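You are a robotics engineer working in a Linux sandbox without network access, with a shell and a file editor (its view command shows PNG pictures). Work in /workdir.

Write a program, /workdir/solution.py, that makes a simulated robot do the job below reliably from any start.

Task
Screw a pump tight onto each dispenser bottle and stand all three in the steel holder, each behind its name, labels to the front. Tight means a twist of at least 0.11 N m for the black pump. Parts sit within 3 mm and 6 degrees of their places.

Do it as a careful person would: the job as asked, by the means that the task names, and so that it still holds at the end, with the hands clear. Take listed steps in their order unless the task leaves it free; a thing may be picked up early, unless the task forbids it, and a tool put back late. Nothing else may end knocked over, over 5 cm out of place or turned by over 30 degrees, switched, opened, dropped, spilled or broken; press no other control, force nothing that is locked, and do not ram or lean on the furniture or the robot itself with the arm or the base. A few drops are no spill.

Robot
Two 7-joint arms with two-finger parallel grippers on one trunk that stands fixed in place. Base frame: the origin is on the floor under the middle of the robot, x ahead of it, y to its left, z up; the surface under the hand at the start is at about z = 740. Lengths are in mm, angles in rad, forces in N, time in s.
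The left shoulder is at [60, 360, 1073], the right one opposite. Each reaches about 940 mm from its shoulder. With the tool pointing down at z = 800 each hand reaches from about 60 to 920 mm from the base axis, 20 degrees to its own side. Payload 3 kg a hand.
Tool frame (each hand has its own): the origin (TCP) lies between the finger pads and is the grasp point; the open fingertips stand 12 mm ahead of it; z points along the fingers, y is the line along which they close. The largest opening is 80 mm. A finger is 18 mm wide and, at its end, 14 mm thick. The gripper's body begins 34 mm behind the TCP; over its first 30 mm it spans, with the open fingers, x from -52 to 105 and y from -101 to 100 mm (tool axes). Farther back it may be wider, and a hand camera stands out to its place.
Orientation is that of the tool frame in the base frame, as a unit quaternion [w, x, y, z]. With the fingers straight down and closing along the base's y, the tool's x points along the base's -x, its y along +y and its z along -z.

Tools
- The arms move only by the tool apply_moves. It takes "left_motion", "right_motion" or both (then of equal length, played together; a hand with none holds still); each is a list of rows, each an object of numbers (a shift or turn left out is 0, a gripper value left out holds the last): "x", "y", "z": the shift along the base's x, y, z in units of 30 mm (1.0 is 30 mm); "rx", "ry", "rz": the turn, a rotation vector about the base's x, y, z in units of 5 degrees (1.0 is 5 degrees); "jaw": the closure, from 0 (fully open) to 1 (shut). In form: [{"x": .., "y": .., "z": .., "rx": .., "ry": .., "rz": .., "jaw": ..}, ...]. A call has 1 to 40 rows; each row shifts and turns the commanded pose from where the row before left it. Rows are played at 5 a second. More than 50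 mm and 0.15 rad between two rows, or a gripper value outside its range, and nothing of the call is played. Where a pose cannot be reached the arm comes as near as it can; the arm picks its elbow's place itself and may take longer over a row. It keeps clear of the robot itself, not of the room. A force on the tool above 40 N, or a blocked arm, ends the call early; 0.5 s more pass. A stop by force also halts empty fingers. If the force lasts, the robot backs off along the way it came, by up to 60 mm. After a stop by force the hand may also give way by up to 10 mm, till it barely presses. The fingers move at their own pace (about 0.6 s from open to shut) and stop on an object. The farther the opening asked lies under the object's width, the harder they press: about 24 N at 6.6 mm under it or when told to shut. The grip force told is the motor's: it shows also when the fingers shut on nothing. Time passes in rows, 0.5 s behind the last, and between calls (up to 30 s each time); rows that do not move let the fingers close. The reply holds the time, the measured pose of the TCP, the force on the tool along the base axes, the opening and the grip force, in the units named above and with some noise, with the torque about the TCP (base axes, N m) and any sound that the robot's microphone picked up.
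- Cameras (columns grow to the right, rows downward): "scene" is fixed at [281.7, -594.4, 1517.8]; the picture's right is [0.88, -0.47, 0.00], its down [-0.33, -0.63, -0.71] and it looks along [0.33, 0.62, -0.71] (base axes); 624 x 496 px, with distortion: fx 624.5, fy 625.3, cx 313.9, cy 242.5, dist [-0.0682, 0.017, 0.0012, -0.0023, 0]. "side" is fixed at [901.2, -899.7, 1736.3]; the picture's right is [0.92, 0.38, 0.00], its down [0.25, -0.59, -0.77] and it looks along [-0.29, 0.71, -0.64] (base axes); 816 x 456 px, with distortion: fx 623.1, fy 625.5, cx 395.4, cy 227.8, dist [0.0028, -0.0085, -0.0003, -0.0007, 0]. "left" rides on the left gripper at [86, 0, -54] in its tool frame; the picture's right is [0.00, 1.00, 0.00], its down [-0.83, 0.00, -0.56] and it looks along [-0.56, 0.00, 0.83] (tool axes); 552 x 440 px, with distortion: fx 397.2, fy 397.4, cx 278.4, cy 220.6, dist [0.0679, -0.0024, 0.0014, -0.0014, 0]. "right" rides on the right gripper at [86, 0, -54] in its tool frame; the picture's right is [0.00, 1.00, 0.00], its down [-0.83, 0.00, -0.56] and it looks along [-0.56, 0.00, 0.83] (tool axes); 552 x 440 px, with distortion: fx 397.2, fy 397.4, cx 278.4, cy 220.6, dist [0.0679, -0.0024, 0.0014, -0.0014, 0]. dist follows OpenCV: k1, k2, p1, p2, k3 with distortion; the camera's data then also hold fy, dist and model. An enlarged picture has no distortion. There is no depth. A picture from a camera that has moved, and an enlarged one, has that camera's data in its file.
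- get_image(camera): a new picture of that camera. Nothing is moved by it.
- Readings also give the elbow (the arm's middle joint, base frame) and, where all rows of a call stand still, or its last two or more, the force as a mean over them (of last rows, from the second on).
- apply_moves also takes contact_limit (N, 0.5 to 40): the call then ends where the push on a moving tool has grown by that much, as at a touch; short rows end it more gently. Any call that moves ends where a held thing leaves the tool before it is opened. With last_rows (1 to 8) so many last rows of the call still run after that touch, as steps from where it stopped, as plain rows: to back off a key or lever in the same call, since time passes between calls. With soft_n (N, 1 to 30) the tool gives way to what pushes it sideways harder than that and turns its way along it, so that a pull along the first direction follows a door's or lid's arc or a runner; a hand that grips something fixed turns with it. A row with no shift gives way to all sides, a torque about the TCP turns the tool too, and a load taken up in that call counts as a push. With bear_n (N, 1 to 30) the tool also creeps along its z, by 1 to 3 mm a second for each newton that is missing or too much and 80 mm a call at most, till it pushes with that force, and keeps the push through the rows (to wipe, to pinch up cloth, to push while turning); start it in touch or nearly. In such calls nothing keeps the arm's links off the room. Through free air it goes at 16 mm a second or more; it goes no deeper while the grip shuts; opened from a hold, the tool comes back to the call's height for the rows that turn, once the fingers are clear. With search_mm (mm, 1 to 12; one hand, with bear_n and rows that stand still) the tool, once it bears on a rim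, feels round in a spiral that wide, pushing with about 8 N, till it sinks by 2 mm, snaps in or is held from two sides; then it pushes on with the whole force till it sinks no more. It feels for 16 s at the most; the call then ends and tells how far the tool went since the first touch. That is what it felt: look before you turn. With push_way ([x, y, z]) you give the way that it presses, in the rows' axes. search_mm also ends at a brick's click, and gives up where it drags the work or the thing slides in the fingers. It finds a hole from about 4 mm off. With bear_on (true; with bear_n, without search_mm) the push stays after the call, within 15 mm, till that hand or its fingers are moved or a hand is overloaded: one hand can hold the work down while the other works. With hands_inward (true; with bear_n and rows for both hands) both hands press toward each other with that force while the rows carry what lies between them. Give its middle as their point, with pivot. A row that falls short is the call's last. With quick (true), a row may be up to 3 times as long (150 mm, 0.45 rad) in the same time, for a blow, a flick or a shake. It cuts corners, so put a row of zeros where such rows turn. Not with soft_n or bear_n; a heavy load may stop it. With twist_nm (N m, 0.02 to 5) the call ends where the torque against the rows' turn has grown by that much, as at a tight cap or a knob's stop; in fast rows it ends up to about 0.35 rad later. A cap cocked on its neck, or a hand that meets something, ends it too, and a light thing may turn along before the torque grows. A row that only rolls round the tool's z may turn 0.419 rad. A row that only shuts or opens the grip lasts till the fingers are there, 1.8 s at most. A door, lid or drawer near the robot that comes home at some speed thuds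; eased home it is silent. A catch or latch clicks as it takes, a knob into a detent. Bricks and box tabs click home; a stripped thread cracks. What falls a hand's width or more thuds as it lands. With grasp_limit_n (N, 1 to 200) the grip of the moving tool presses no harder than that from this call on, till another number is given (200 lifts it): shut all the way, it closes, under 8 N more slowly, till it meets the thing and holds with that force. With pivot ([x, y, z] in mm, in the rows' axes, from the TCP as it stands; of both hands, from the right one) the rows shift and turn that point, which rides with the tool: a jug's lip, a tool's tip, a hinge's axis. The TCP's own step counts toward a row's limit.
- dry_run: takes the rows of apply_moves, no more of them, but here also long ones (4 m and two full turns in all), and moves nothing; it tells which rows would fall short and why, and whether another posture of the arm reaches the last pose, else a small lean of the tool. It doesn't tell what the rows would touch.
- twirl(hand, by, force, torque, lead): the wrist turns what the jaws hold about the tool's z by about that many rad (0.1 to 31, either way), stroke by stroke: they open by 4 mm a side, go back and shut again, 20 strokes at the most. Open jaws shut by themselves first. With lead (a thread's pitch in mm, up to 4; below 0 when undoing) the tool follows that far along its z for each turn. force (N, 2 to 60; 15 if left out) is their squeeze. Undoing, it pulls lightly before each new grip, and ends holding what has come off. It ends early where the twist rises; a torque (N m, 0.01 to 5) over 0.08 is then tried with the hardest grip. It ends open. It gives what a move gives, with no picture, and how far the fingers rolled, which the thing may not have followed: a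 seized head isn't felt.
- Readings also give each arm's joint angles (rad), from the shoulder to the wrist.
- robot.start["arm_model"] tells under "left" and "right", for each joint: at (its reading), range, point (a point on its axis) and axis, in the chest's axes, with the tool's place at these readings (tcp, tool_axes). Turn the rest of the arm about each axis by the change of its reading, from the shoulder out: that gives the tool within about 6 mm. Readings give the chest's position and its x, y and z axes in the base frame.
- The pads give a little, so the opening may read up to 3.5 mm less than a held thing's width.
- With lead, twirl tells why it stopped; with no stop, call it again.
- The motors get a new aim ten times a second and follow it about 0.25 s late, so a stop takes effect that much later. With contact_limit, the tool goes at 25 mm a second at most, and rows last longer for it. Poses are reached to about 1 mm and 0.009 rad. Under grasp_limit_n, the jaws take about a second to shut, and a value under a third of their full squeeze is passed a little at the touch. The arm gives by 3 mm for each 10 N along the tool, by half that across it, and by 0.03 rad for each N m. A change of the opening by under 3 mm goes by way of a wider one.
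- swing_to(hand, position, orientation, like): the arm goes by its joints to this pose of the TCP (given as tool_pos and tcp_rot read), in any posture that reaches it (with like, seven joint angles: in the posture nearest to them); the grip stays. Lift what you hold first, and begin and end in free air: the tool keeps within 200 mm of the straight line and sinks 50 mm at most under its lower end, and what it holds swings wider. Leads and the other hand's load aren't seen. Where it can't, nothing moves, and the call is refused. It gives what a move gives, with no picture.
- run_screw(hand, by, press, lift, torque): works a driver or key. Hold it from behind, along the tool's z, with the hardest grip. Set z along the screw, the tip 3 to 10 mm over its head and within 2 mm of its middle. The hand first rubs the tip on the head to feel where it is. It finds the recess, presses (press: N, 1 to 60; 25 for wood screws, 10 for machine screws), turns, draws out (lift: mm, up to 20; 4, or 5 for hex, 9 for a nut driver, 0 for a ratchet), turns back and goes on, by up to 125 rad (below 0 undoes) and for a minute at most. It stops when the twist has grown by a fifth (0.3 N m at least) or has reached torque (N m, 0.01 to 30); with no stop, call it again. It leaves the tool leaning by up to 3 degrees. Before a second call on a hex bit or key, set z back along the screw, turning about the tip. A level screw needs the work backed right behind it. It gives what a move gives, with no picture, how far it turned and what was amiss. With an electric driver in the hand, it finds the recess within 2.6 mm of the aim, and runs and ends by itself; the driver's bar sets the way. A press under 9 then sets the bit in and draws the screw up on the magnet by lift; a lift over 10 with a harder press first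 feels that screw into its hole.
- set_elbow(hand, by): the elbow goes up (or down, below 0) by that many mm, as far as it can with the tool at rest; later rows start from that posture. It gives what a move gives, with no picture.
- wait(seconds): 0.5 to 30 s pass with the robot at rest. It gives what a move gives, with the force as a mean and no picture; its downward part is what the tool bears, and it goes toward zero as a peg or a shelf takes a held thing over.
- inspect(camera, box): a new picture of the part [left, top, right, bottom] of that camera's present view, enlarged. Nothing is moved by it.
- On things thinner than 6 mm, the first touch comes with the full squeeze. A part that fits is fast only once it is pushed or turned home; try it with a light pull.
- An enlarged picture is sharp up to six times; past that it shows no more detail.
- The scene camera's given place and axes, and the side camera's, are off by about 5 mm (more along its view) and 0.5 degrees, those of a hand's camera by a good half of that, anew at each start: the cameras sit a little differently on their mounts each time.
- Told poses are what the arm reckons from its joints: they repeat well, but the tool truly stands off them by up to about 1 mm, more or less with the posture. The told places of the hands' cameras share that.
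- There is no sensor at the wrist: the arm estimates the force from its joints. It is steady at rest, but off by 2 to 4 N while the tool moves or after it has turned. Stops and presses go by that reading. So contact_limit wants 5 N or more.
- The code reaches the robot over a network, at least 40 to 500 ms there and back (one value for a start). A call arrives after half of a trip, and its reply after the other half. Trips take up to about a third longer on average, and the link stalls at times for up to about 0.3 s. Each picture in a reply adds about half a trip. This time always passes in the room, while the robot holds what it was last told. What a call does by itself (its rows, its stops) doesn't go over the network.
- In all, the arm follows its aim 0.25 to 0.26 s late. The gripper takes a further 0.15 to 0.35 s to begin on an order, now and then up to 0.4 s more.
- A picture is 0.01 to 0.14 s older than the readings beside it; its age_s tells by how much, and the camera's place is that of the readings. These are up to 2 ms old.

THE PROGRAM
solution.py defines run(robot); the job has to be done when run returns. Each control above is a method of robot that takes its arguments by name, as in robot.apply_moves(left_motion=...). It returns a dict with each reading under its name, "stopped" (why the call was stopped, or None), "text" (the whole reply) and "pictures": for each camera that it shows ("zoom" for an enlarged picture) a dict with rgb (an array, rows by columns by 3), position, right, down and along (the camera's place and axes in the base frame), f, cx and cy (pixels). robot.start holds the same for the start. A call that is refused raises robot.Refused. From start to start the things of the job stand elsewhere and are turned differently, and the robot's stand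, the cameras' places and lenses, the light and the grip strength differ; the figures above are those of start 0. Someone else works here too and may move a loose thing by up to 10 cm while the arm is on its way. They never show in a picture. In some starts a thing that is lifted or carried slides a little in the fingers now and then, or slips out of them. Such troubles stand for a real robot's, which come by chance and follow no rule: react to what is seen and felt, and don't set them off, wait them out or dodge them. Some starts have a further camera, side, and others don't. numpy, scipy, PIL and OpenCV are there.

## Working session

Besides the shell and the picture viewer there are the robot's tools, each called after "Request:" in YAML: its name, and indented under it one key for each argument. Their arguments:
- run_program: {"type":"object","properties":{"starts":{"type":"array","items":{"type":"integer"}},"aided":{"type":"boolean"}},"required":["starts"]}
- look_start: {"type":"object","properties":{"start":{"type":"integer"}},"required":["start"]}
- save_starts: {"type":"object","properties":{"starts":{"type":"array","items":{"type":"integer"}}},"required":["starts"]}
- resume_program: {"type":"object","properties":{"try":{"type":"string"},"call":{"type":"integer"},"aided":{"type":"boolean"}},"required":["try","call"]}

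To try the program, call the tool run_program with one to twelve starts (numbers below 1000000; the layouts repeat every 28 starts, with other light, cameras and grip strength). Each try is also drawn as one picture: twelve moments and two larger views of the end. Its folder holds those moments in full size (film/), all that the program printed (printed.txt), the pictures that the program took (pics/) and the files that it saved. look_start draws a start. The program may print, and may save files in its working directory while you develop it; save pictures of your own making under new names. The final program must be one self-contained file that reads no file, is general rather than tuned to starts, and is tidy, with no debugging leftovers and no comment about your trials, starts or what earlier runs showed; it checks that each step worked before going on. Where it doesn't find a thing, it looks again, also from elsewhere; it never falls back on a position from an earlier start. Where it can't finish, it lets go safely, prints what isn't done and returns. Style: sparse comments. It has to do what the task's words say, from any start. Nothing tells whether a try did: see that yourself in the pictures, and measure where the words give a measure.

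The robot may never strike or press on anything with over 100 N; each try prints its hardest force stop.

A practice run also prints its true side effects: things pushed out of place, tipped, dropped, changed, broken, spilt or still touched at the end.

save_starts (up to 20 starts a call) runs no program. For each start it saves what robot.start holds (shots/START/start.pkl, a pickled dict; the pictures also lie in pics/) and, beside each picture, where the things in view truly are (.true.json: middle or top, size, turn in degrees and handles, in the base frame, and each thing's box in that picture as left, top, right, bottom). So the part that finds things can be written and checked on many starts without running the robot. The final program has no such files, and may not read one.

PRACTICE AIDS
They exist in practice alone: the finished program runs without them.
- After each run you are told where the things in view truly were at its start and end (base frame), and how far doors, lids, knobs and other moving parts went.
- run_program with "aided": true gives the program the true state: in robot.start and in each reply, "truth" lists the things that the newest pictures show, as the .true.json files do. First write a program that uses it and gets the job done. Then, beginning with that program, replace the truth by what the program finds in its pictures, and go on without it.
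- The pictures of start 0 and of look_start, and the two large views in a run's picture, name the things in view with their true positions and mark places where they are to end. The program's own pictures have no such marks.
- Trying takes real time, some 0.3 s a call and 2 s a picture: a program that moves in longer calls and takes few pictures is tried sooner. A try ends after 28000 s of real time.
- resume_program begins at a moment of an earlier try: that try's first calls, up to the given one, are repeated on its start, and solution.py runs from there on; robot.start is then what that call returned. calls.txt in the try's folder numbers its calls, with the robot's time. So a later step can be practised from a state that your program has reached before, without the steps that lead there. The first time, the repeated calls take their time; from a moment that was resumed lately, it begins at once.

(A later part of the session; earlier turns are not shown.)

```bash
cd /workdir; cat dev/p5_move.py
```

```text
# ---------------------------------------------------------------- handling things

HOVER, CARRY = 62.0, 50.0
PECKS = [r * heading(k * 2 * np.pi / n) for r, n in ((0, 1), (1, 6), (2, 12)) for k in range(n)]
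STAND_SIDE, TABLE_SIDE, FAR_SIDE = 470.0, 640.0, 243.0


class Grasp:
    """Where the tool is on a part's axis, and how thick the part is there."""

    def __init__(self, height, width, yaw, lean, cost=0.0):
        self.tool = over((0, 0), height, yaw * DEG, lean * DEG) @ shift(z=-3.5)
        self.width, self.opening, self.cost = width, 80 if width > 40 else width + 16, cost

    def suits(self, shape):
        body = np.vstack([HAND_BODY, box_points((-20, 20), (-40, 40), (-40, -34), 4), finger_points(self.opening)])
        return shape.distance(apply(self.tool, body)).min() > 2


def collar_grasps(height, leans=(0,)):
    """Grasps on the collar's flats that keep the fingers off the spout."""
    return [Grasp(height + 12.5, 30.5, front + aside, lean, abs(aside) / 60 + abs(lean) / 8)
            for front in (-90, 90) for aside in (0, -30, 30) for lean in leans]


def grasps_for(part):
    if not part.standing:
        height, width = (10, 31) if part.shape is PUMP else (88, 51.5)
        grasps = [Grasp(height, width, yaw, sign * lean, abs(lean - 65) / 30)
                  for yaw, sign in ((0, 1), (180, -1)) for lean in (45, 55, 65, 75, 90)]
    elif part.shape is BOTTLE:
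        grasps = [Grasp(118 + abs(lean) / 6, 51.5, yaw, lean, abs(lean) / 8)
                  for yaw in range(0, 360, 30) for lean in (0, -12, 12, -24, 24)]
    else:
        grasps = collar_grasps(THREAD_SEAT * (part.shape is DISPENSER), (0, -12, 12, -24, 24))
    return [grasp for grasp in grasps if grasp.suits(part.shape)]


def flat_grasps(part):
    """Grasps on a lying part that is to stay lying."""
    if part.shape is PUMP:
        spots = (10, 31), (-38, 5), (-60, 5), (-85, 5), (-110, 5)
    else:
        spots = (75, 51.5), (100, 51.5), (45, 51.5)
    grasps = [Grasp(height, width, yaw, sign * lean, k + abs(lean - 90) / 30) for k, (height, width) in enumerate(spots)
              for yaw, sign in ((0, 1), (180, -1)) for lean in (55, 70, 90, 110, 125)]
    return [grasp for grasp in grasps if grasp.suits(part.shape)]


def all_round(places, step=30):
    return [place @ turn(yaw * DEG * Z) for place in places for yaw in range(0, 360, step)]


class Handler:
    """Plans and makes the moves that look at, take and set down things."""

    def __init__(self, robot):
        readings = dict(robot.start)
        self.robot, self.scene = robot, Scene()
        self.left, self.right = self.hands = [Hand(robot, name, readings) for name in ("left", "right")]
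        self.bases = [Part(ARM_BASE, "arm", upright(hand.arm.shoulder, TABLE)) for hand in self.hands]
        # After a setback, chance has a say among the ways to do a step.
        self.chance, self.variety = np.random.default_rng(), 0

    def other(self, hand):
        return self.right if hand is self.left else self.left

    def clearance(self, hand, postures, opening, ignore=None, beside=None):
        """How far the arm stays from the things and from the other arm, as that stands or in the posture beside."""
        centres, radii = hand.arm.outline(postures, opening)
        other, balls = self.other(hand), np.flatnonzero(radii)
        too_low = (centres[..., 2] - radii)[:, :-len(finger_points(0))].min(1) < TABLE + 5
        # Beside the robot's stand and past the table's ends there may be furniture.
        too_wide = (np.abs(centres[:, 0, 1]) > STAND_SIDE) | (np.abs(centres[:, balls, 1]).max(1) > TABLE_SIDE)
        radii = radii + 8 * (radii > 0)
        gaps = [part.distance(centres) for part in self.scene.parts + self.bases if part not in (ignore, hand.load)]
        theirs, sizes = other.arm.outline(other.joints if beside is None else beside, other.opening)
        between = np.linalg.norm(centres[:, balls, None] - theirs[:, None, balls], axis=-1) - sizes[balls]
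        nearest = np.minimum((np.min(gaps, 0) - radii).min(1), (between.min(2) - radii[balls]).min(1))
        return np.where(too_low | too_wide, -1.0, nearest)

    def rate(self, hand, goals, opening=80, rise=0, ignore=None, beside=None):
        """What it costs to bring the tool down on each goal; infinite where it can't be done."""
        goals = np.reshape(goals, (-1, 4, 4))
        postures, slack = hand.arm.natural(raised(goals, rise))
        slack[-hand.side * goals[:, 1, 3] > FAR_SIDE] = -1
        reached = np.flatnonzero(slack > 0.09)
        postures[reached], lower = hand.arm.solve(goals[reached], postures[reached])
        slack[reached] = np.minimum(slack[reached], lower)
        costs = np.full(len(goals), np.inf)
        reached = np.flatnonzero(slack > 0.09)
        for batch in np.array_split(reached, len(reached) // 200 + 1) if len(reached) else []:
            gap = self.clearance(hand, postures[batch], opening, ignore, beside)
            costs[batch] = np.where(gap > 3, 0.4 / np.minimum(slack[batch], 0.6) + 20 / np.clip(gap, 3, 40), np.inf)
        costs += np.maximum(-hand.side * goals[:, 1, 3] - 100, 0) / 200
        return costs + self.variety * self.chance.random(len(goals))

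    def crossing(self, hand, goal, posture, height):
        """The room that a swing to the goal at this height has, its two ends and its last posture."""
        arm, ends = hand.arm, []
        for low in (hand.aim, goal):
            end = at_height(low, max(low[2, 3], height))
            inward = (arm.shoulder - end[:3, 3]) * (1, 1, 0)
            if np.linalg.norm(inward) > 700:
                end[:3, 3] += 0.4 * unit(inward) * max(end[2, 3] - max(low[2, 3], 1060), 0)
            ends.append(end)
        (first, second), slack = arm.solve(ends, np.array([hand.joints, posture]))
        way = np.linspace(first, second, 24)
        gaps = [self.clearance(hand, way, hand.opening).min() if slack.min() >= 0 else -1]
        if hand.load:
            carried = arm.links(way)[-1] @ arm.tool @ hand.grip
            points = np.vstack([apply(place, hand.load.shape.corners[::4]) for place in carried])
            gaps += [part.distance(points).min() for part in self.scene.parts if part is not hand.load]
            gaps.append(points[:, 2].min() - TABLE)
        return min(gaps), ends, second

    def travel(self, hand, goal):
        """Brings the tool to the goal, over whatever stands between."""
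        start = hand.aim
        if apart(start, goal) < 20 and start[:3, 2] @ goal[:3, 2] > 0.95:
            return hand.move(*hand.way_to(goal, 3) if start[:3, 0] @ goal[:3, 0] < 0.9 else [goal])
        (posture,), (slack,) = hand.arm.natural(goal)
        if slack < 0.02:
            raise Trouble(f"the {hand.name} hand can't reach there")
        for _ in range(2):
            options = []
            for height in range(900, 1300, 40):
                if not options or options[-1][0] < 25:
                    options.append(self.crossing(hand, goal, posture, height))
            gap, (first, last), like = max(options, key=lambda option: option[0])
            if gap > 3:
                break
            hand.readings.update(self.robot.set_elbow(hand=hand.name, by=150))
        else:
            raise NoWay(f"there is no free way for the {hand.name} hand")
        if first[2, 3] > start[2, 3]:
            hand.move(at_height(start, min(first[2, 3], max(start[2, 3], 1060))), first)
        hand.swing(last, like)
        if last[2, 3] > goal[2, 3]:
            hand.move(at_height(goal, min(last[2, 3], max(goal[2, 3], 1060))), goal)

    def park(self, hand):
        goal = over((470, hand.side * 430), 1180, np.pi)
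        if np.abs(hand.aim - goal)[:3, 3].max() > 15:
            self.travel(hand, goal)

    def look_from(self, hands, point, bearings, slopes, distances):
        """Turns a camera on a point from the handiest of these sides, and returns its hand, or None."""
        options = []
        for hand in hands:
            lens = apply(inverse(hand.first_view.tool), hand.first_view.told[:3, 3])
            goals = []
            for side, slope, distance in itertools.product(bearings, np.multiply(slopes, DEG), distances):
                eye = point + distance * (np.cos(slope) * heading(side) + np.sin(slope) * Z)
                goals.append(over(eye, eye[2], side, slope - 60 * DEG) @ pose(-lens))
            options += zip(self.rate(hand, goals) + np.linspace(0, 1, len(goals)), itertools.repeat(hand), goals)
        for cost, hand, goal in sorted(options, key=lambda option: option[0])[:12:3]:
            if np.isfinite(cost):
                with contextlib.suppress(NoWay, self.robot.Refused):
                    self.travel(hand, goal)
                    return hand
        return None

    def sight(self, hand, part, free=None, least=0.45):
        """Measures a part that the hand is near."""
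        shape = PUMP_TOP if part.shape is PUMP and part.standing else part.shape
        view = hand.look(apply(part.place, shape.corners) + 8 * unit(shape.corners - shape.corners.mean(0)))
        if shape is HOLDER:
            view.blank_parts(self.scene.bottles + self.scene.pumps)
        if free is None:
            free = STANDING if shape is HOLDER else SLIDING if part.standing else lying_freedom(part.place)
        skews = (0,) if part.standing else (0, -2.5, 2.5, -5, 5)
        places = [fit(shape, nudged(part.place, 0, skew * DEG * Z), [view], free, CLOSELY) for skew in skews]
        in_sight = 0.6 if part.standing and shape is not HOLDER else 0.2
        scores = [support(shape, place, [view], in_sight=in_sight) for place in places]
        if max(scores) < least:
            raise Trouble(f"the {part.name} is not where it was")
        part.place = places[np.argmax(scores)]

    def circuit(self, hand, part):
        """Tool poses over a standing part, with the camera on four sides of it."""
        top = apply(part.place, part.shape.corners)[:, 2].max()
        middle = over(part.place[:2, 3], top + 45, bearing(hand.arm.shoulder - part.place[:3, 3]))
        roll = hand.arm.roll_sign * (hand.arm.low[6] + hand.arm.high[6]) / 2
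        return [middle @ turn((roll + side) * Z) for side in (-2.25, -0.75, 0.75, 2.25)]

    def look_round(self, hand, part):
        """Measures a standing part from all sides, which also trues up the hand's camera."""
        shape = PUMP_TOP if part.shape is PUMP else part.shape
        views = []
        for goal in self.circuit(hand, part):
            hand.move(goal) if views else self.travel(hand, goal)
            views.append(hand.look(apply(part.place, shape.corners * (1.3, 1.3, 1))))
        mount, place = hand.mount, part.place
        if shape is not BOTTLE:
            place = spout_turned(fit(shape, place, views, SLIDING), views, THREAD_SEAT * (shape is DISPENSER))
        place = fit(shape, place, views, SLIDING if shape is BOTTLE else STANDING, (10, *CLOSELY), hand.doubt)
        if min(support(shape, place, [view]) for view in views) < 0.4:
            hand.mount = mount
            raise Trouble(f"the {part.name} is not where it was")
        part.place, hand.doubt = place, 0.5 if shape is PUMP_TOP else 0.2
        return views

    def plan(self, part, grasps, targets, rises, hands=None):
        """The best hand, grasp and target for moving a part, or None."""
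        options = []
        for hand in hands or self.hands:
            taking = [self.rate(hand, part.frame @ grasp.tool, grasp.opening, rises[0], part)[0] + grasp.cost
                      for grasp in grasps]
            for k in np.argsort(taking)[:max(4, 1500 // len(targets))]:
                if np.isfinite(taking[k]):
                    goals = raised(np.array(targets) @ grasps[k].tool, 6)
                    costs = self.rate(hand, goals, grasps[k].opening, rises[1], part)
                    options.append((taking[k] + costs.min(), hand, grasps[k], targets[costs.argmin()]))
        best = min(options, key=lambda option: option[0], default=(np.inf,))
        return best[1:] if np.isfinite(best[0]) else None

    def come_down(self, hand, goal, part):
        hand.move(raised(goal, HOVER - 10))
        if hand.lower(goal) > 3:
            raise Trouble(f"the fingers met something at the {part.name}")
        hand.settle(goal)

    def take(self, hand, part, grasp, free=None, force=200):
        hand.open(grasp.opening)
        self.travel(hand, raised(part.frame @ grasp.tool, HOVER))
        self.sight(hand, part, free)
        self.come_down(hand, part.frame @ grasp.tool, part)
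        if abs(hand.shut(force) - grasp.width) > 4:
            raise Trouble(f"the fingers missed the {part.name}")
        hand.load, hand.grip = part, inverse(hand.pose) @ part.place

    def lift(self, hand, rise, speed=80):
        hand.way_back = raised(hand.aim, rise), hand.aim
        hand.move(hand.way_back[0], speed=speed)

    def draw_aside(self, hand):
        """Moves a lifted part away from the rack if it may reach under its top."""
        goals = [hand.aim] + [pose(42 * heading(k * np.pi / 6)) @ hand.aim for k in range(12)]
        gaps = [min(self.scene.rack_gap(hand.load.shape, goal @ hand.grip), 42) for goal in goals]
        if gaps[0] < 42:
            hand.move(goals[np.argmax(gaps * np.isfinite(self.rate(hand, goals, hand.opening)))], speed=80)

    def watch(self, hand):
        """A view by the other hand of a pump that is held from the side, or None if it has no place to look from."""
        place = hand.load.place
        sides = bearing(hand.pose[:, 2]) + np.outer((70, 55, 85, 100, 40, 25, 115), (DEG, -DEG)).ravel()
        eye = self.look_from([self.other(hand)], apply(place, -50 * Z), sides, (32, 22, 42, 52), (380, 480, 600))
        if not eye:
            return None
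        view = eye.look(apply(place, box_points((-50, 50), (-50, 50), (-TUBE_LENGTH, PUMP_HEIGHT))))
        view.blank(hand.pose, np.split(finger_points(hand.opening), 2))
        self.park(eye)
        return view

    def check_grip(self, hand):
        """Measures how the load sits in the fingers now, where that matters."""
        part, (across, closing, along) = hand.load, hand.pose[:3, :3].T
        if hand.opening < 2:
            raise Trouble(f"the {part.name} slipped out of the fingers")
        view, part.place = None, hand.pose @ hand.grip
        if part.standing and along[2] < -0.85:
            view = hand.look()
            slides = (0,) if hand.keeps_hold else (14, 22, 30)
            guesses = [raised(part.place, -slid) for slid in slides]
        elif part.standing and part.shape is PUMP:
            view = self.watch(hand)
            guesses = [hand.pose @ turn(swung * DEG * Y) @ hand.grip for swung in range(-24, 25, 3)]
        if view:
            free = freedom((2 * across, closing, 3 * along), (2 * DEG * unit(np.cross(closing, Z)), 4 * DEG * closing))
            places = [fit(part.shape, guess, [view], free, CLOSELY, about=hand.pose) for guess in guesses]
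            part.place = max(places + guesses, key=lambda place: support(part.shape, place, [view]))
        hand.grip, hand.width = inverse(hand.pose) @ part.place, hand.opening

    def low_way(self, hand, goal):
        """Tool poses that lead to the goal with the load low over the table and away from its edge."""
        scene, part, start = self.scene, hand.load, hand.aim
        below = start[2, 3] - apply(start @ hand.grip, part.shape.corners)[:, 2].min()
        margins = (42, below + 22), (70, 25), (125, -20)
        heights = np.max([scene.relief(part, radius) + up for radius, up in margins], 0)
        heights = np.maximum(heights, min(start[2, 3], goal[2, 3]))
        risks = (heights - below - TABLE) ** 2 * (1 + 9 * (scene.inside_edge(GROUND) < 60))
        ways = []
        for via in GROUND[100:-60:16, 80:-80:16].reshape(-1, 3):
            corners = np.array([start[:2, 3], via[:2], goal[:2, 3]])
            run = np.r_[0, np.cumsum(np.linalg.norm(np.diff(corners, axis=0), axis=1))]
            marks = np.linspace(0, run[-1], int(run[-1] / 22) + 4)
            path = np.column_stack([np.interp(marks, run, c) for c in corners.T])
            under = tuple(cells(path).T[::-1])
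            ways.append((run[-1] * risks[under].mean(), np.c_[path, ndimage.maximum_filter1d(heights[under], 3)]))
        for _, path in sorted(ways, key=lambda way: way[0])[:30]:
            poses = np.r_[[start], hand.way_to(goal, len(path) - 1)]
            poses[:, :3, 3] = path
            postures, slack = hand.arm.natural(poses)
            if slack.min() > 0.02 and self.clearance(hand, postures, hand.opening).min() > 3:
                return [*poses, goal]
        return None

    def bring(self, hand, target, rise):
        """Carries the load to just over its target; looks at it there, and whenever it is felt to slide."""
        for _ in range(4):
            goal = raised(target, rise) @ inverse(hand.grip)
            way = self.low_way(hand, goal) if hand.load.standing and goal[2, 2] < -0.85 else None
            if way is None:
                self.travel(hand, goal)
            while way and hand.keeps_hold:
                hand.move(*way[:7], speed=120)
                way = way[7:]
            self.check_grip(hand)
            if not way:
                return hand.move(raised(target, rise) @ inverse(hand.grip), speed=80)
        raise Trouble(f"the {hand.load.name} does not stay still in the fingers")

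    def peck(self, hand, target, rim, play):
        """Takes the load past a rim that it meets so far over its target, trying round about if it lands on it."""
        goal = target @ inverse(hand.grip)
        if hand.lower(raised(goal, rim + 7)) > 2:
            hand.move(raised(hand.aim, 6), speed=40)
        for offset in PECKS:
            above = at_height(pose(play * offset) @ goal, hand.pose[2, 3])
            hand.move(nudged(hand.aim, difference(hand.pose, above)[0], 0 * Z), speed=60)
            hand.settle(above, play / 5)
            if hand.sink(goal[2, 3] + rim - 6, 10) < 3 and hand.sink(goal[2, 3] + 6) < rim / 2:
                return
            # A rim that is met a little early tells that the load has slid down in the fingers.
            early = hand.pose[2, 3] - goal[2, 3] - rim
            if 2 < early < 12:
                goal = raised(goal, early)
                hand.grip = inverse(goal) @ target
            hand.move(at_height(hand.aim, max(hand.pose[2, 3], goal[2, 3] + rim) + 7), speed=60)
        raise Trouble(f"the {hand.load.name} met something on its way down")

    def feed(self, hand, target, rim=0.0):
        """Lets the load down onto its target."""
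        if hand.load.shape is PUMP and hand.load.standing:
            self.peck(hand, raised(target, 85), rim + TUBE_LENGTH - 85, 6.0)
            hand.way_back = hand.aim, target @ inverse(hand.grip)
        goal = target @ inverse(hand.grip)
        if rim:
            self.peck(hand, target, rim, 1.5)
        if rim or hand.lower(raised(goal, 8)) < 3:
            hand.sink(goal[2, 3] - 4, 8)
```

```bash
cd /workdir; cat dev/p6_job.py
```

```text
# ---------------------------------------------------------------- the job

# Where the left hand looks over the table from, mirrored for the right: x, y, z, yaw and lean in degrees.
STATIONS = (480, 370, 1270, 180, 26), (630, 370, 1220, 180, 14), (590, 80, 1220, 180, 14), (480, 80, 1270, 180, 26)
MORE_STATIONS = (440, 440, 1130, 180, 38), (690, 400, 1090, 0, 12), (660, 100, 1090, 0, 12), (430, 130, 1130, 180, 38)
MOST_STEPS, MOST_SETBACKS = 60, 9
TIGHT, TURNING_GRIP, FIRM_GRIP = 0.11, 30, 38
HOLDS, HOLD_RISE = [Grasp(59, 51.5, yaw, 90) for yaw in range(-150, 31, 12)], 170.0
BACK_OFF = shift(z=-35)
ON_NECK = freedom((X, Y, 8 * Z))
HANDY, FORK = shift(520, -120), 24
# Where along a lying part the fingertips may push, and from how far off.
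PUMP_PUSHES, BOTTLE_PUSHES = ((10, 32), (10, 55), (-60, 20), (-105, 20)), ((20, 44), (70, 44), (120, 44), (70, 65))
PUMP_LIFT, NECK_RIM = TUBE_LENGTH + 20, BOTTLE_HEIGHT - THREAD_START


class Job(Handler):
    def __init__(self, robot):
        super().__init__(robot)
        self.brought = None

    def survey(self):
        """Looks over the whole table, and again from elsewhere if something is not found."""
        views = []
        for stations in (STATIONS, MORE_STATIONS):
            for hand in self.hands:
                self.park(self.other(hand))
                for x, y, z, yaw, lean in stations:
                    self.travel(hand, over((x, hand.side * y), z, yaw * DEG, lean * DEG))
                    hand.open()
                    views.append(hand.look())
            self.park(self.right)
            try:
                self.scene.update(views)
            except Trouble:
                if stations is MORE_STATIONS:
                    raise
            else:
                if not self.scene.missing():
                    return

    def true_up(self, hand):
        parts = [part for part in self.scene.bottles + self.scene.pumps if part.place is not None and part.standing]
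        costs = [self.rate(hand, self.circuit(hand, part)).max() + (part.shape is PUMP) for part in parts]
        if np.isfinite(min(costs, default=np.inf)):
            self.look_round(hand, parts[np.argmin(costs)])
            self.park(hand)

    def read_holder(self):
        holder = self.scene.holder
        for spread, flip in itertools.product(((0, -0.3, 0.3), (0.6, 0.9), (-0.6, -0.9)), (0, np.pi)):
            place = holder.place @ turn(flip * Z)
            sides = bearing(-place[:, 1]) + np.array(spread)
            hand = self.look_from(self.hands, apply(place, (0, -36, 20)), sides, (55, 62, 69, 76), (300, 240))
            if hand:
                self.scene.names = read_names(place, hand.look())
                self.park(hand)
            if self.scene.names:
                holder.place = place
                return
        raise Trouble("the names on the holder could not be read")

    def carry(self, part, grasps, targets, rise=CARRY, onto=None, rim=0.0):
        """Moves a part to the handiest of the targets; returns the hand that did, or None if there is no way."""
        free = targets and (part.standing or self.scene.rack_gap(part.shape, part.place) > 0)
        way = free and self.plan(part, grasps, targets, (HOVER, max(HOVER, rise)))
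        if not way:
            return None
        hand, grasp, target = way
        self.take(hand, part, grasp)
        target = target @ inverse(part.frame) @ part.place
        self.lift(hand, *(HOVER, 20) if self.scene.floor(part) > TABLE else (CARRY,))
        if not part.standing:
            self.draw_aside(hand)
        self.bring(hand, target, rise)
        if onto:
            relative = inverse(onto.place) @ target
            self.sight(hand, onto)
            target = onto.place @ relative
        self.feed(hand, target, rim)
        part.place = target
        hand.open(grasp.opening)
        hand.move(hand.aim @ shift(z=-50), raised(hand.aim @ shift(z=-50), HOVER - 50), speed=100)
        return hand

    def hold(self, bottle, spot):
        """What it costs to screw a pump on at a spot, and the left hand's best grasp there."""
        left, right = self.hands
        turning = raised(np.array(self.circuit(right, Part(BOTTLE, "", pose(spot)))), -44)
        cost = self.rate(right, turning, 46, PUMP_LIFT + 15, bottle).max()
        if np.isinf(cost):
            return cost, None
        goals = np.array([pose(spot) @ grasp.tool for grasp in HOLDS])
        costs = cost + self.rate(left, goals @ BACK_OFF, 80, HOLD_RISE, bottle)
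        usable = np.flatnonzero(np.isfinite(costs))
        if len(usable):
            costs[usable] = np.maximum(costs[usable], cost + self.rate(left, goals[usable], 80, 0, bottle))
            at_rack = [over(hook[:2, 3], hook[2, 3] + 70, np.pi) for hook in self.scene.hooks()]
            working = right.arm.natural(np.vstack([at_rack] + [raised(turning[1:3], z) for z in (0, 50, 100, 150)]))[0]
            above = left.arm.natural(raised(goals[usable] @ BACK_OFF, HOLD_RISE))[0]
            holding = left.arm.solve(goals[usable], above)[0]
            for k, posture in zip(usable, holding):
                gap = self.clearance(right, working, 46, bottle, posture).min()
                costs[k] += 40 / min(gap, 50) if gap > 14 else np.inf
        return costs.min(), HOLDS[costs.argmin()]

    def work_spots(self, bottle):
        """The places where one hand can hold the bottle while the other turns, the best first."""
        scene, found = self.scene, []
        spots = scene.free_spots(bottle, 55)
        lengths = sum(np.linalg.norm(spots - part.place[:3, 3], axis=1) for part in (bottle, scene.rack))
        extras = lengths / 400 + 150 / scene.inside_edge(spots)
        for k in np.argsort(extras):
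            cost = self.hold(bottle, spots[k])[0] if len(found) < 24 else np.inf
            if np.isfinite(cost):
                found.append((cost + extras[k], k))
        return [pose(spots[k]) for _, k in sorted(found)]

    def bring_to_work(self, bottle):
        """Stands a bottle on a work spot or, failing that, anywhere."""
        best = self.work_spots(bottle)
        anywhere = [] if bottle.standing and not bottle.tight else map(pose, self.scene.free_spots(bottle, 55)[::3])
        choices = best[:2], best[2::2], anywhere
        if not any(self.carry(bottle, grasps_for(bottle), all_round(choice)) for choice in choices):
            self.lay_handy(bottle)

    def hang_up(self, pump):
        """Hangs a lying pump in the rack, where it can be taken from above."""
        scene = self.scene
        hooks = [raised(hook, 8) for hook in scene.hooks()
                 if all(apart(hook, other.place) > 20 for other in scene.pumps if other.standing)]
        if not self.carry(pump, grasps_for(pump), all_round(hooks, 15), PUMP_LIFT):
            self.lay_handy(pump)

    def lay_handy(self, part):
        """Lays a part that can't be set upright from where it lies in the open, its top toward the robot."""
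        resting = lying(COLLAR_RADIUS) @ shift(z=40) if part.shape is PUMP else lying(BOTTLE_RADIUS) @ shift(z=-85)
        if part.standing:
            raise Trouble(f"there is no way to move the {part.name}")
        for room in (150, 125, 100):
            spots = [upright(spot, 3) for spot in self.scene.free_spots(part, room)[::2]]
            spots = sorted((spot for spot in spots if apart(spot, part.place) > 60), key=lambda s: apart(s, HANDY))
            places = [spot @ turn(yaw * DEG * Z) @ resting for spot in spots for yaw in (180, 145, 215)]
            if any(self.carry(part, flat_grasps(part), choice) for choice in (places[:12], places[12:])):
                return
        self.sweep_out(part)

    def sweeps(self, hand, part):
        """The cost, first and last tool pose of ways to push a lying part to where there is more room."""
        spots = PUMP_PUSHES if part.shape is PUMP else BOTTLE_PUSHES
        tools = np.array([over((0, 0), 20 + abs(lean) / 13, yaw * DEG, lean * DEG)
                          for yaw in range(0, 360, 15) for lean in range(-45, 46, 15)])
        for (height, gap), angle in itertools.product(spots, range(-120, 121, 30)):
            way = heading(bearing(part.place[:, 2]) + angle * DEG)
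            track = apply(at_height(part.rested(), TABLE), height * Z) + np.outer(range(0, 101, 20), way)
            rooms, firsts = self.scene.room(track, part), pose(track[0] - gap * way) @ tools
            for k, room in enumerate(rooms):
                lasts = pose(track[k] - track[0]) @ firsts
                costs = self.rate(hand, lasts, FORK, HOVER, part if k else None)
                if np.isinf(costs).all() or room < min(rooms[0], 30):
                    break
                if k > 1:
                    yield costs.min() - (room - rooms[0]) / 10 - k / 2, firsts[costs.argmin()], lasts[costs.argmin()]
                firsts = firsts[np.isfinite(costs)]

    def sweep_out(self, part):
        """Pushes a lying part that can't be taken where it is into the open."""
        options = [(*sweep, hand) for hand in self.hands for sweep in self.sweeps(hand, part)]
        if not options:
            raise Trouble(f"there is no way to move the {part.name}")
        (_, *ends, hand), before = min(options, key=lambda option: option[0]), part.place
        hand.open(FORK)
        self.travel(hand, raised(ends[0], HOVER))
        self.sight(hand, part, least=0.25)
        first, last = pose(difference(before, part.place)[0]) @ ends
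        self.come_down(hand, first, part)
        hand.go(last, contact_limit=9)
        hand.move(raised(hand.aim, HOVER), speed=60)

    def steady(self, bottle, grasp):
        """The left hand takes hold of a standing bottle while the right one watches."""
        left, right, foot = self.left, self.right, bottle.place[:3, 3]
        opposite = bearing(grasp.tool[:, 2]) + np.array([0, -0.5, 0.5, -1, 1, -1.4, 1.4])
        left.open()
        self.park(right)
        goal = pose(foot) @ grasp.tool
        self.travel(left, raised(goal @ BACK_OFF, HOLD_RISE))
        if not self.look_from([right], foot + 90 * Z, opposite, (42, 50), (380,)):
            raise Trouble(f"there is no place to watch the {bottle.name} bottle from")
        self.sight(right, bottle, freedom((2 * X, 2 * Y)), 0.35)
        if np.linalg.norm(bottle.place[:3, 3] - foot) > 4:
            raise Trouble(f"the {bottle.name} bottle has moved")
        left.move(raised(goal @ BACK_OFF, 90), speed=80)
        if left.lower(goal @ BACK_OFF) > 3:
            raise Trouble("the left hand met something")
        left.way_out = [goal @ BACK_OFF, raised(goal @ BACK_OFF, HOLD_RISE)]
        left.move(goal, speed=40)
        left.settle(goal)
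        if abs(left.shut() - grasp.width) > 4:
            raise Trouble(f"the fingers missed the {bottle.name} bottle")
        options = [over(foot, TABLE + 235, side) for side in opposite]
        self.travel(right, options[np.argmin(self.rate(right, options))])
        self.sight(right, bottle, least=0.35)

    def room_to_turn(self, posture):
        arm = self.right.arm
        return (arm.high[6] - posture[..., 6] if arm.roll_sign > 0 else posture[..., 6] - arm.low[6]) - 0.3

    def turning_grasps(self, place):
        """The grasps on a pump from which the wrist can go on turning, the best first."""
        grasps = collar_grasps(0)
        postures, slack = self.right.arm.natural([place @ grasp.tool for grasp in grasps])
        rooms = self.room_to_turn(postures) * (slack > 0.1)
        return [grasps[k] for k in np.lexsort((-rooms, [grasp.cost for grasp in grasps])) if rooms[k] > 0.5]

    def take_collar(self, pump, force=TURNING_GRIP):
        grasps = self.turning_grasps(pump.place)
        if not grasps:
            raise Trouble("the pump is out of reach")
        self.take(self.right, pump, grasps[0], ON_NECK, force)
        self.right.load = None

    def fetch_pump(self, seat):
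        """Takes a pump from the rack and brings its tube into the bottle."""
        right = self.right
        for pump in sorted((pump for pump in self.scene.pumps if pump.standing), key=lambda p: apart(p.place, seat)):
            way = self.plan(pump, self.turning_grasps(seat), [raised(seat, 60)], (PUMP_LIFT, 95), [right])
            if way:
                break
        else:
            raise Trouble("no pump can be taken from the rack")
        self.take(right, pump, way[1])
        self.lift(right, PUMP_LIFT)
        self.bring(right, seat, PUMP_LIFT + 8)
        self.feed(right, seat, NECK_RIM)
        self.scene.pumps.remove(pump)
        return pump

    def twist(self):
        """The twist between the two hands; only its changes tell anything."""
        return (self.right.read("torque")[2] - self.left.read("torque")[2]) / 2

    def stroke(self, bottle, pump):
        """Turns the pump until it holds back or the wrist is at its end, lets go and returns the twist it bore."""
        right = self.right
        snug, twists = right.opening, [self.twist()]
        # Fingers that slip far round a tight collar would get caught on the spout.
        room = min(self.room_to_turn(right.joints), max(THREAD_TURN - bottle.turned, 0) + 24 * DEG)
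        while room > 3 * DEG:
            angle = min(room, np.clip(THREAD_TURN - 30 * DEG - bottle.turned, 6 * DEG, 150 * DEG))
            room, bottle.turned = room - angle, bottle.turned + angle
            right.move(right.aim @ shift(z=THREAD_LEAD * angle) @ turn(angle * Z))
            snug, twists = min(snug, right.opening), twists[-7:] + [self.twist()]
            # Fingers that slip ride up on the collar's corners.
            if angle < 7 * DEG and (right.opening > snug + 0.45 or twists[-1] > min(twists) + 0.35):
                break
        held, borne = right.pose @ right.grip, self.twist()
        pump.place = upright(pump.place[:2, 3], held[2, 3], yaw_of(held))
        right.open(46)
        return borne - self.twist()

    def fit_pump(self, bottle, hold):
        """Screws a pump tight onto a bottle, its spout over the label."""
        right = self.right
        views = self.look_round(right, bottle)
        if bottle.shape is BOTTLE:
            label = read_label(bottle, views)
            self.steady(bottle, hold)
            pump, bottle.turned = self.fetch_pump(bottle.place @ shift(z=THREAD_START) @ turn(label * Z)), 0.0
        else:
            place = fit(PUMP_TOP, bottle.place @ shift(z=THREAD_START), views, ON_NECK, (10, 8, 6, 4, 2))
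            pump = Part(PUMP, "pump", fit(PUMP_TOP, spout_turned(place, views), views, STANDING))
            self.steady(bottle, hold)
            self.take_collar(pump)
        right.load, pump.place = None, right.pose @ right.grip
        bottle.shape, bottle.place = DISPENSER, upright(bottle.place[:2, 3], TABLE, yaw_of(pump.place))
        on_rim = pump.place[2, 3] > TABLE + THREAD_START + NECK_RIM / 2
        right.play([{}] * 8, bear_n=8, **{"search_mm": 4} if on_rim else {})
        right.aim = right.pose
        twists = [0.0]
        for _ in range(10):
            twists.append(self.stroke(bottle, pump))
            right.move(raised(right.aim, HOVER), speed=100)
            # The twist is told roughly, so it counts only where it is ample or felt twice at the thread's end.
            if twists[-1] > 3 * TIGHT or min(twists[-2:]) > 1.5 * TIGHT and bottle.turned > THREAD_TURN:
                self.sight(right, pump, ON_NECK)
                bottle.tight = pump.place[2, 3] < TABLE + THREAD_SEAT + 2
            if bottle.tight:
                return self.let_go()
            self.take_collar(pump, FIRM_GRIP if bottle.turned > THREAD_TURN else TURNING_GRIP)
        raise Trouble("the pump did not come tight")

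    def examine(self, bottle):
        """Looks at a finished dispenser from all sides, and tells whether it stands right in the holder."""
        costs = [self.rate(hand, self.circuit(hand, bottle)).max() for hand in self.hands]
        if np.isfinite(min(costs)):
            hand = self.hands[np.argmin(costs)]
            views = self.look_round(hand, bottle)
            if bottle.label is None:
                bottle.label = read_label(bottle, views)
            self.park(hand)
        if bottle.label is not None:
            step, spin = difference(self.scene.hole(bottle), bottle.place @ turn(bottle.label * Z))
            bottle.checked = np.linalg.norm(step) < 5 and np.linalg.norm(spin) < 3 * DEG
        return bottle.checked

    def stand(self, bottle):
        """Stands a finished dispenser behind its name, its label to the front."""
        if self.examine(bottle):
            return
        targets = [] if bottle.label is None else [self.scene.hole(bottle) @ turn(-bottle.label * Z)]
        hand = self.carry(bottle, grasps_for(bottle), targets, HOVER, self.scene.holder, HOLDER_HEIGHT - HOLDER_FLOOR)
        if not hand:
            return self.bring_to_work(bottle)
        self.sight(hand, bottle, least=0.3)
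        self.sight(hand, self.scene.holder)
        self.park(hand)
        self.examine(bottle)

    def advance(self, bottle):
        """Takes the next step with a bottle."""
        if bottle.place is None:
            raise Trouble(f"the {bottle.name} bottle was not found")
        if not bottle.standing:
            return self.bring_to_work(bottle)
        if bottle.tight:
            return self.stand(bottle)
        if bottle.shape is BOTTLE and not any(pump.standing for pump in self.scene.pumps):
            if not self.scene.pumps:
                raise Trouble("no pump was found")
            return self.hang_up(self.scene.pumps[0])
        cost, hold = self.hold(bottle, bottle.place[:3, 3])
        if cost < (np.inf if bottle is self.brought or bottle.shape is DISPENSER else 8):
            return self.fit_pump(bottle, hold)
        self.bring_to_work(bottle)
        self.brought = bottle

    def let_go(self):
        """Puts back what the hands hold and brings them clear."""
        for hand in (self.right, self.left):
            if hand.load and hand.opening > 2:
                with contextlib.suppress(Trouble, self.robot.Refused):
                    self.travel(hand, hand.way_back[0])
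                    hand.lower(hand.way_back[1])
            hand.open(hand.opening + 16 if hand.opening < 36 else 46 if hand.opening < 48 else 80)
            way, hand.way_out = hand.way_out, []
            way = way or [raised(hand.aim, np.clip(1000 - hand.aim[2, 3], 0, 160))]
            if hand.go(*way, speed=80):
                hand.open()
                hand.go(*way, speed=80)
            with contextlib.suppress(Trouble, self.robot.Refused):
                self.park(hand)

    def to_do(self):
        """The unfinished bottles: one that is begun first, then the one nearest to the middle."""
        return sorted((bottle for bottle in self.scene.bottles if not bottle.checked),
                      key=lambda b: (b.setbacks // 3, b.shape is BOTTLE, b is not self.brought,
                                     np.inf if b.place is None else b.place[1, 3]))

    def work(self):
        for _ in range(MOST_STEPS):
            bottle = (self.to_do() or self.scene.bottles)[0]
            try:
                self.survey()
                bottle = (self.to_do() or [None])[0]
                if not bottle or bottle.setbacks >= MOST_SETBACKS:
                    return
                self.variety = bottle.setbacks
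                for hand in self.hands:
                    if hand.doubt == 1:
                        self.true_up(hand)
                if not self.scene.names:
                    self.read_holder()
                self.advance(bottle)
                bottle.setbacks = 0
            except (Trouble, self.robot.Refused) as trouble:
                print(f"Trying again: {trouble}.")
                bottle.setbacks += 1
                self.brought = self.brought if bottle.setbacks < 2 else None
                self.let_go()


def run(robot):
    job = Job(robot)
    job.work()
    for bottle in job.to_do():
        lack = "does not stand right in the holder" if bottle.tight else "has no tight pump and is not in the holder"
        print(f"Not done: the {bottle.name} bottle {lack}.")
```

```bash
cd /workdir; cat dev/p2_shapes.py dev/p3_view.py
```

```text
# ---------------------------------------------------------------- the parts
# Every part has z up and -y to its front (label, spout, names).  A pump's origin is the middle of
# its collar's lower edge, any other part's the middle of its foot.

KINDS = ("shampoo", "conditioner", "shower gel")
BOTTLE_RADIUS, BOTTLE_HEIGHT = 26.0, 152.0
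TUBE_LENGTH, PUMP_HEIGHT, COLLAR_RADIUS = 125.0, 44.0, 15.65
THREAD_START, THREAD_SEAT, THREAD_TURN = 143.3, 137.3, 4 * np.pi
THREAD_LEAD = (THREAD_START - THREAD_SEAT) / THREAD_TURN
HOLDER_HEIGHT, HOLDER_FLOOR, HOLDER_HOLES = 45.0, 7.0, (-82.0, 0.0, 82.0)
RACK_HEIGHT, RACK_HOLES = 135.0, (-65.0, 0.0, 65.0)
LEAFLET_SLOPE = 62 * DEG


def ring(radius, z=0.0, x=0.0, count=48):
    """Points and tangents of a level circle."""
    angle = np.arange(count) * 2 * np.pi / count
    out = np.column_stack([np.cos(angle), np.sin(angle), np.zeros(count)])
    return radius * out + (x, 0, z), np.cross(Z, out)


def line(a, b, spacing=5.0):
    a, b = np.array(a, float), np.array(b, float)
    points = np.linspace(a, b, int(np.linalg.norm(b - a) / spacing) + 2)[1:-1]
    return points, np.tile(unit(b - a), (len(points), 1))


def rectangle(x, y, z):
    corners = [(x, y, z), (-x, y, z), (-x, -y, z), (x, -y, z)]
    return [line(corners[i - 1], corners[i]) for i in range(4)]


def lathed(*profile):
    return np.vstack([ring(radius, z)[0] for radius, z in profile])


def rod(a, b, radius):
    """A round bar in the y-z plane."""
    across = np.array([X, unit(np.cross(X, np.subtract(b, a)))])
    circle = ring(radius, count=16)[0][:, :2] @ across
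    return np.vstack([circle + a, circle + b])


def solid(low, high, radius=0.0, x=(0, 0), y=(0, 0)):
    """An upright box, grown sideways by a radius."""
    return np.mean([x, y, (low, high)], 1), np.ptp([x, y, (low, high)], axis=1) / 2, radius


class Shape:
    """A part's convex pieces and curves, which pictures show, and the solids that it fills."""

    def __init__(self, pieces=(), curves=(), solids=(), black=(), spacing=2.5):
        self.pieces, self.solids, self.spacing = list(pieces), solids, spacing
        self.black = np.reshape(black, (-1, 3))
        self.points, self.tangents = (np.vstack([np.empty((0, 3))] + [c[i] for c in curves]) for i in (0, 1))
        self.corners = np.vstack([self.points, *self.pieces])

    def distance(self, points):
        nearest = np.inf
        for middle, half, radius in self.solids:
            out = np.abs(points - middle) - half
            aside = np.linalg.norm(np.maximum(out[..., :2], 0), axis=-1) + np.minimum(out[..., :2].max(-1), 0) - radius
            outside = np.hypot(np.maximum(aside, 0), np.maximum(out[..., 2], 0))
            nearest = np.minimum(nearest, outside + np.minimum(np.maximum(aside, out[..., 2]), 0))
        return nearest

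    def edges(self, view, place):
        """Points of the part that lie on edges in the view, and the edges' normals there."""
        hulls = []
        for piece in self.pieces:
            flat = view.project(apply(place, piece))
            order = cv2.convexHull(np.float32(flat), returnPoints=False)[:, 0]
            order = np.r_[order, order[0]]
            hulls.append((piece[order], flat[order], unit(np.diff(flat[order], axis=0))[:, ::-1] * (1, -1)))
        along = view.project(apply(place, self.points + self.tangents)) - view.project(apply(place, self.points))
        points, normals = [self.points], [unit(along)[:, ::-1] * (1, -1)]
        for corners, flat, outward in hulls:
            run = np.r_[0, np.cumsum(np.linalg.norm(np.diff(corners, axis=0), axis=1))]
            marks = np.arange(self.spacing / 2, run[-1], self.spacing)
            samples = np.column_stack([np.interp(marks, run, c) for c in corners.T])
            seen = view.project(apply(place, samples))
            free = np.ones(len(samples), bool)
            for _, other, away in hulls:
                if other is not flat:
                    free &= (seen @ away.T - (other[:-1] * away).sum(1)).max(1) > 1.5
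            points.append(samples[free])
            normals.append(outward[np.searchsorted(run, marks) - 1][free])
        return np.vstack(points), np.vstack(normals)


def pump_solids(z, play=0.0):
    return [solid(z, z + 20 + play, 16), solid(z, z + PUMP_HEIGHT + play, 12),
            solid(z + 30, z + 42 + play, 4, y=(-35, 0))]


BODY = lathed((23, 0), (25.2, 1.2), (26, 4), (26, 118), (24.8, 125), (23, 128), (20, 131), (13, 135.5))
NECK = lathed((12, 135), (11.7, BOTTLE_HEIGHT))
BODY_SOLIDS = [solid(0, 132, BOTTLE_RADIUS), solid(0, BOTTLE_HEIGHT, 12)]
COLLAR = lathed((COLLAR_RADIUS, 0), (COLLAR_RADIUS, 16.5), (14, 19))
STEM = lathed((6.5, 19), (6.5, 32))
HEAD = lathed((12.1, 32), (12.1, 42), (10, PUMP_HEIGHT))
SPOUT = [rod((0, -8, 38), (0, -30, 38), 3.55), rod((0, -30, 38), (0, -35.5, 33), 3.45)]
SPOUT_LINE = line((0, -16, 38), (0, -34, 38), 3)[0]
TOP = [COLLAR, STEM, HEAD, *SPOUT]
TUBE = [lathed((3, -TUBE_LENGTH), (3, -26)), lathed((3.3, -26), (7.5, -18), (7.5, 0))]
BLACK = np.vstack([ring(12.5, 14, count=12)[0], ring(8, 37, count=6)[0]])
RACK_FRAME = [box_points(x, (-25, 25), (low, RACK_HEIGHT))
              for x, low in (((-105, 105), RACK_HEIGHT - 3), ((-105, -102), 0), ((102, 105), 0))]
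LEAFLET_TOP = 300 * np.array([np.cos(LEAFLET_SLOPE), np.sin(LEAFLET_SLOPE)])

BARE_BODY = Shape([BODY, NECK])
BOTTLE = Shape([BODY, NECK], [ring(9.4, BOTTLE_HEIGHT)], BODY_SOLIDS)
DISPENSER = Shape([BODY] + [piece + THREAD_SEAT * Z for piece in TOP], [], BODY_SOLIDS + pump_solids(THREAD_SEAT),
                  BLACK + THREAD_SEAT * Z, 2.0)
PUMP = Shape(TOP + TUBE, [], pump_solids(0) + [solid(-TUBE_LENGTH, 0, 3), solid(-25, 0, 7.5)], BLACK, 1.5)
PUMP_TOP = Shape(TOP, [], pump_solids(0), BLACK, 1.0)
HOLDER = Shape([], rectangle(128, 36, HOLDER_HEIGHT) + [ring(27, HOLDER_HEIGHT, x) for x in HOLDER_HOLES],
               [solid(0, HOLDER_HEIGHT, x=(-128, 128), y=(-36, 36))])
RACK = Shape(RACK_FRAME + [box_points((-105, 105), (-45, 45), (0, 4))], [],
             [solid(0, RACK_HEIGHT, x=(-105, 105), y=(-25, 25)), solid(0, 4, x=(-105, 105), y=(-45, 45))], spacing=4)
# The leaflet's last solid is the wall behind it.
LEAFLET = Shape([], [line((-210, 0, 3), (210, 0, 3))] + [line((x, 0, 3), (x, *LEAFLET_TOP / 3)) for x in (-210, 210)],
                [solid(0, (k + 1) * LEAFLET_TOP[1] / 8, x=(-210, 210), y=(k * LEAFLET_TOP[0] / 8, 195))
                 for k in range(8)] + [solid(0, 2000, x=(-900, 900), y=(200, 900))])
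ARM_BASE = Shape(solids=[solid(0, 320, 100)])
TABLE_EDGE = Shape([], [line((-350, 0, 0), (350, 0, 0))])

# Flat pieces of the parts, to search for.
MOUTH = Shape([], [ring(9.4, BOTTLE_HEIGHT)])
CROWN = Shape([HEAD + THREAD_SEAT * Z], black=ring(8, THREAD_SEAT + 40, count=6)[0])
FLAT_PUMP = Shape([COLLAR, HEAD, TUBE[1], lathed((3, -55), (3, -26))], black=BLACK)
RACK_TOP = Shape([], rectangle(105, 25, RACK_HEIGHT) + [ring(8.5, RACK_HEIGHT, x, 24) for x in RACK_HOLES])
LEAFLET_FOOT = Shape([], [line((-210, 0, 3), (210, 0, 3))])


# ---------------------------------------------------------------- pictures

class View:
    """A picture from a hand's camera, with the fingers blanked out."""

    def __init__(self, picture, hand):
        self.hand, self.tool = hand, hand.pose
        self.focal = np.array([picture["f"], picture.get("fy", picture["f"])])
        self.centre = np.array([picture["cx"], picture["cy"]])
        self.lens = picture.get("dist", np.zeros(5))
        axes = np.column_stack([picture[key] for key in ("right", "down", "along")])
        self.told = pose(picture["position"], Rotation.from_matrix(axes).as_matrix())
        self.image = cv2.GaussianBlur(np.float32(picture["rgb"]), (0, 0), 0.8) + 6
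        self.blank(self.tool, np.split(finger_points(hand.opening), 2))

    def blank(self, place, pieces):
        hidden = np.zeros(self.image.shape[:2], np.uint8)
        for piece in pieces:
            grown = (piece[:, None] + box_points((-3, 3), (-3, 3), (-3, 3))).reshape(-1, 3)
            cv2.fillConvexPoly(hidden, cv2.convexHull(np.int32(self.project(apply(place, grown)))), 1)
        self.image[hidden > 0] = np.nan

    def blank_parts(self, parts):
        for part in parts:
            if part.place is not None:
                self.blank(part.place, part.shape.pieces)

    @property
    def camera(self):
        return self.told @ self.hand.mount

    def project(self, points, camera=None):
        local = apply(inverse(self.camera if camera is None else camera), points)
        flat = np.clip(local[..., :2] / np.maximum(local[..., 2:], 20), -20, 20)
        x, y = flat[..., 0], flat[..., 1]
        k1, k2, p1, p2, k3 = self.lens
        r2 = np.minimum(x * x + y * y, 1.2)
        gain = 1 + r2 * (k1 + r2 * (k2 + r2 * k3))
        bent = np.stack([x * gain + 2 * p1 * x * y + p2 * (r2 + 2 * x * x),
                         y * gain + 2 * p2 * x * y + p1 * (r2 + 2 * y * y)], -1)
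        return bent * self.focal + self.centre

    def scale(self, point):
        """Pixels to the mm at a point."""
        return self.focal[0] / max(apply(inverse(self.camera), point)[2], 30)

    def pixels(self, where):
        where = np.float32(where)
        found = cv2.remap(self.image, where.reshape(len(where), -1, 2), None, cv2.INTER_LINEAR,
                          borderMode=cv2.BORDER_CONSTANT, borderValue=(np.nan,) * 3)
        return found.reshape(*where.shape[:-1], 3)

    def colours(self, points):
        return self.pixels(self.project(points))

    def shows(self, shape, place):
        """The share of a part that lies in the picture."""
        return np.isfinite(self.colours(apply(place, shape.corners))).mean()

    def table_colour(self):
        table = self.colours(box_points((420, 660), (-600, 600), (TABLE, TABLE), 20))
        table = table[np.isfinite(table[:, 0])]
        return np.nanmedian(table if len(table) > 40 else self.image[::9, 9], 0)

    def tints(self, points):
        """Colours as logarithms, with the table's taken out."""
        return np.log(self.colours(points) / self.table_colour)

    def streaks(self, lines, width):
        """How much darker each line is than both its sides."""
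        where = self.project(lines)
        aside = width * self.scale(lines[0, 0]) * unit(where[:, -1:] - where[:, :1])[..., ::-1] * (1, -1)
        middle, left, right = (np.log(self.pixels(where + k * aside).max(2)) for k in (0, -1, 1))
        return np.nan_to_num(np.clip(np.minimum(left, right) - middle, 0, 0.3)).mean(1)

    def edges_near(self, where, normals, reach):
        """How far along each normal the likeliest edge lies, and how clear it is (0 to 1; nan: unseen)."""
        stride = max(0.5, reach / 16)
        steps = np.arange(-np.ceil(reach / stride) - 3, np.ceil(reach / stride) + 4) * stride
        across = where[:, None] + steps[:, None] * normals[:, None]
        aside = 2 * normals[:, None, ::-1] * (1, -1)
        strips = [self.pixels(across + k * aside) for k in (-1, 0, 1)]
        colour = sum(strips) / 3
        level = colour[:, 1:-1].mean(2) + 25
        slope = np.linalg.norm(colour[:, 2:] - colour[:, :-2], axis=2) / (2 * min(stride, 1)) / level
        slant = np.linalg.norm(strips[2] - strips[0], axis=2)[:, 1:-1] / 4 / level
        before, middle, after = slope[:, :-2], slope[:, 1:-1], slope[:, 2:]
        clear = middle ** 2 / (middle ** 2 + 6 * slant[:, 1:-1] ** 2 + 0.018 ** 2)
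        clear = np.where((middle >= before) & (middle > after), clear, 0)
        merit = clear * np.nan_to_num(middle) ** 0.3 * np.exp(-(steps[2:-2] / reach) ** 2)
        best = np.arange(len(where)), merit.argmax(1)
        bend = np.maximum(2 * middle[best] - before[best] - after[best], 1e-6)
        offset = steps[2:-2][best[1]] + stride * np.clip((after[best] - before[best]) / (2 * bend), -1, 1)
        return np.nan_to_num(offset), np.where(np.isnan(middle[:, middle.shape[1] // 2]), np.nan, clear[best])


def freedom(shifts=(), spins=()):
    """The ways a pose may change in a fit, each as long as it is likely to be."""
    return np.array([np.r_[s, 0, 0, 0] for s in shifts] + [np.r_[0, 0, 0, s] for s in spins])


def lying_freedom(place, *shifts):
    return freedom((20 * X, 20 * Y, *shifts), (0.5 * Z, 0.3 * place[:3, 2]))


SLIDING = freedom((20 * X, 20 * Y))
STANDING = freedom((20 * X, 20 * Y), (0.5 * Z,))
MOUNTING = freedom(3 * np.eye(3), 0.3 * DEG * np.eye(3))
CLOSELY = 8, 6, 4, 2.5, 1.5, 1, 0.7


def fit(shape, place, views, free, reaches=(6, 4, 2.5, 1.5, 1), doubt=0.0, about=None):
    """Moves a part's pose until its edges lie on those of one hand's pictures.

    With a doubt (up to 1) the way that the camera sits on its mount is trued up as well.
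    """
    hand = views[0].hand
    first_mount, about = hand.mount, place if about is None else about
    values = np.zeros(len(free) + 6 * bool(doubt))

    def unpack(v):
        mount = nudged(first_mount, *np.split(doubt * v[len(free):] @ MOUNTING, 2)) if doubt else first_mount
        return nudged(about, *np.split(v[:len(free)] @ free, 2)) @ inverse(about) @ place, mount

    def misses(v, matches):
        now, mount = unpack(v)
        return np.concatenate([((view.project(apply(now, points), view.told @ mount) - found) * normals).sum(1) / spread
                               for view, (points, normals, found, spread) in zip(views, matches)])

    for reach in reaches:
        now, hand.mount = unpack(values)
        matches, weights = [], []
        for view in views:
            points, normals = shape.edges(view, now)
            where = view.project(apply(now, points))
            span = max(reach * view.scale(apply(now, shape.corners.mean(0))), 1.5)
            offset, clear = view.edges_near(where, normals, span)
            matches.append((points, normals, where + offset[:, None] * normals, 0.4 * span))
            weights.append(np.nan_to_num(clear))
        miss = misses(values, matches)
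        slopes = np.column_stack([(misses(values + 1e-3 * e, matches) - miss) / 1e-3 for e in np.eye(len(values))])
        step = np.zeros(len(values))
        for _ in range(6):
            weight = np.concatenate(weights) / (1 + (miss + slopes @ step) ** 2) ** 1.5 / 4
            step = -np.linalg.solve(slopes.T * weight @ slopes + np.eye(len(values)), slopes.T * weight @ miss + values)
        values += step
    now, hand.mount = unpack(values)
    return now


def support(shape, place, views, within=1.0, in_sight=0.6):
    """The share of a part's edges that the pictures show where they should be; less if too few are in sight."""
    total, count, most = 0.0, 0, 1
    for view in views:
        points, normals = shape.edges(view, place)
        span = max(within * view.scale(apply(place, shape.corners.mean(0))), 1.2)
        offset, clear = view.edges_near(view.project(apply(place, points)), normals, 2 * span)
        total += np.nansum(clear * (np.abs(offset) < span))
        count += np.isfinite(clear).sum()
        most = max(most, len(points))
    return total / max(count, in_sight * most)
```

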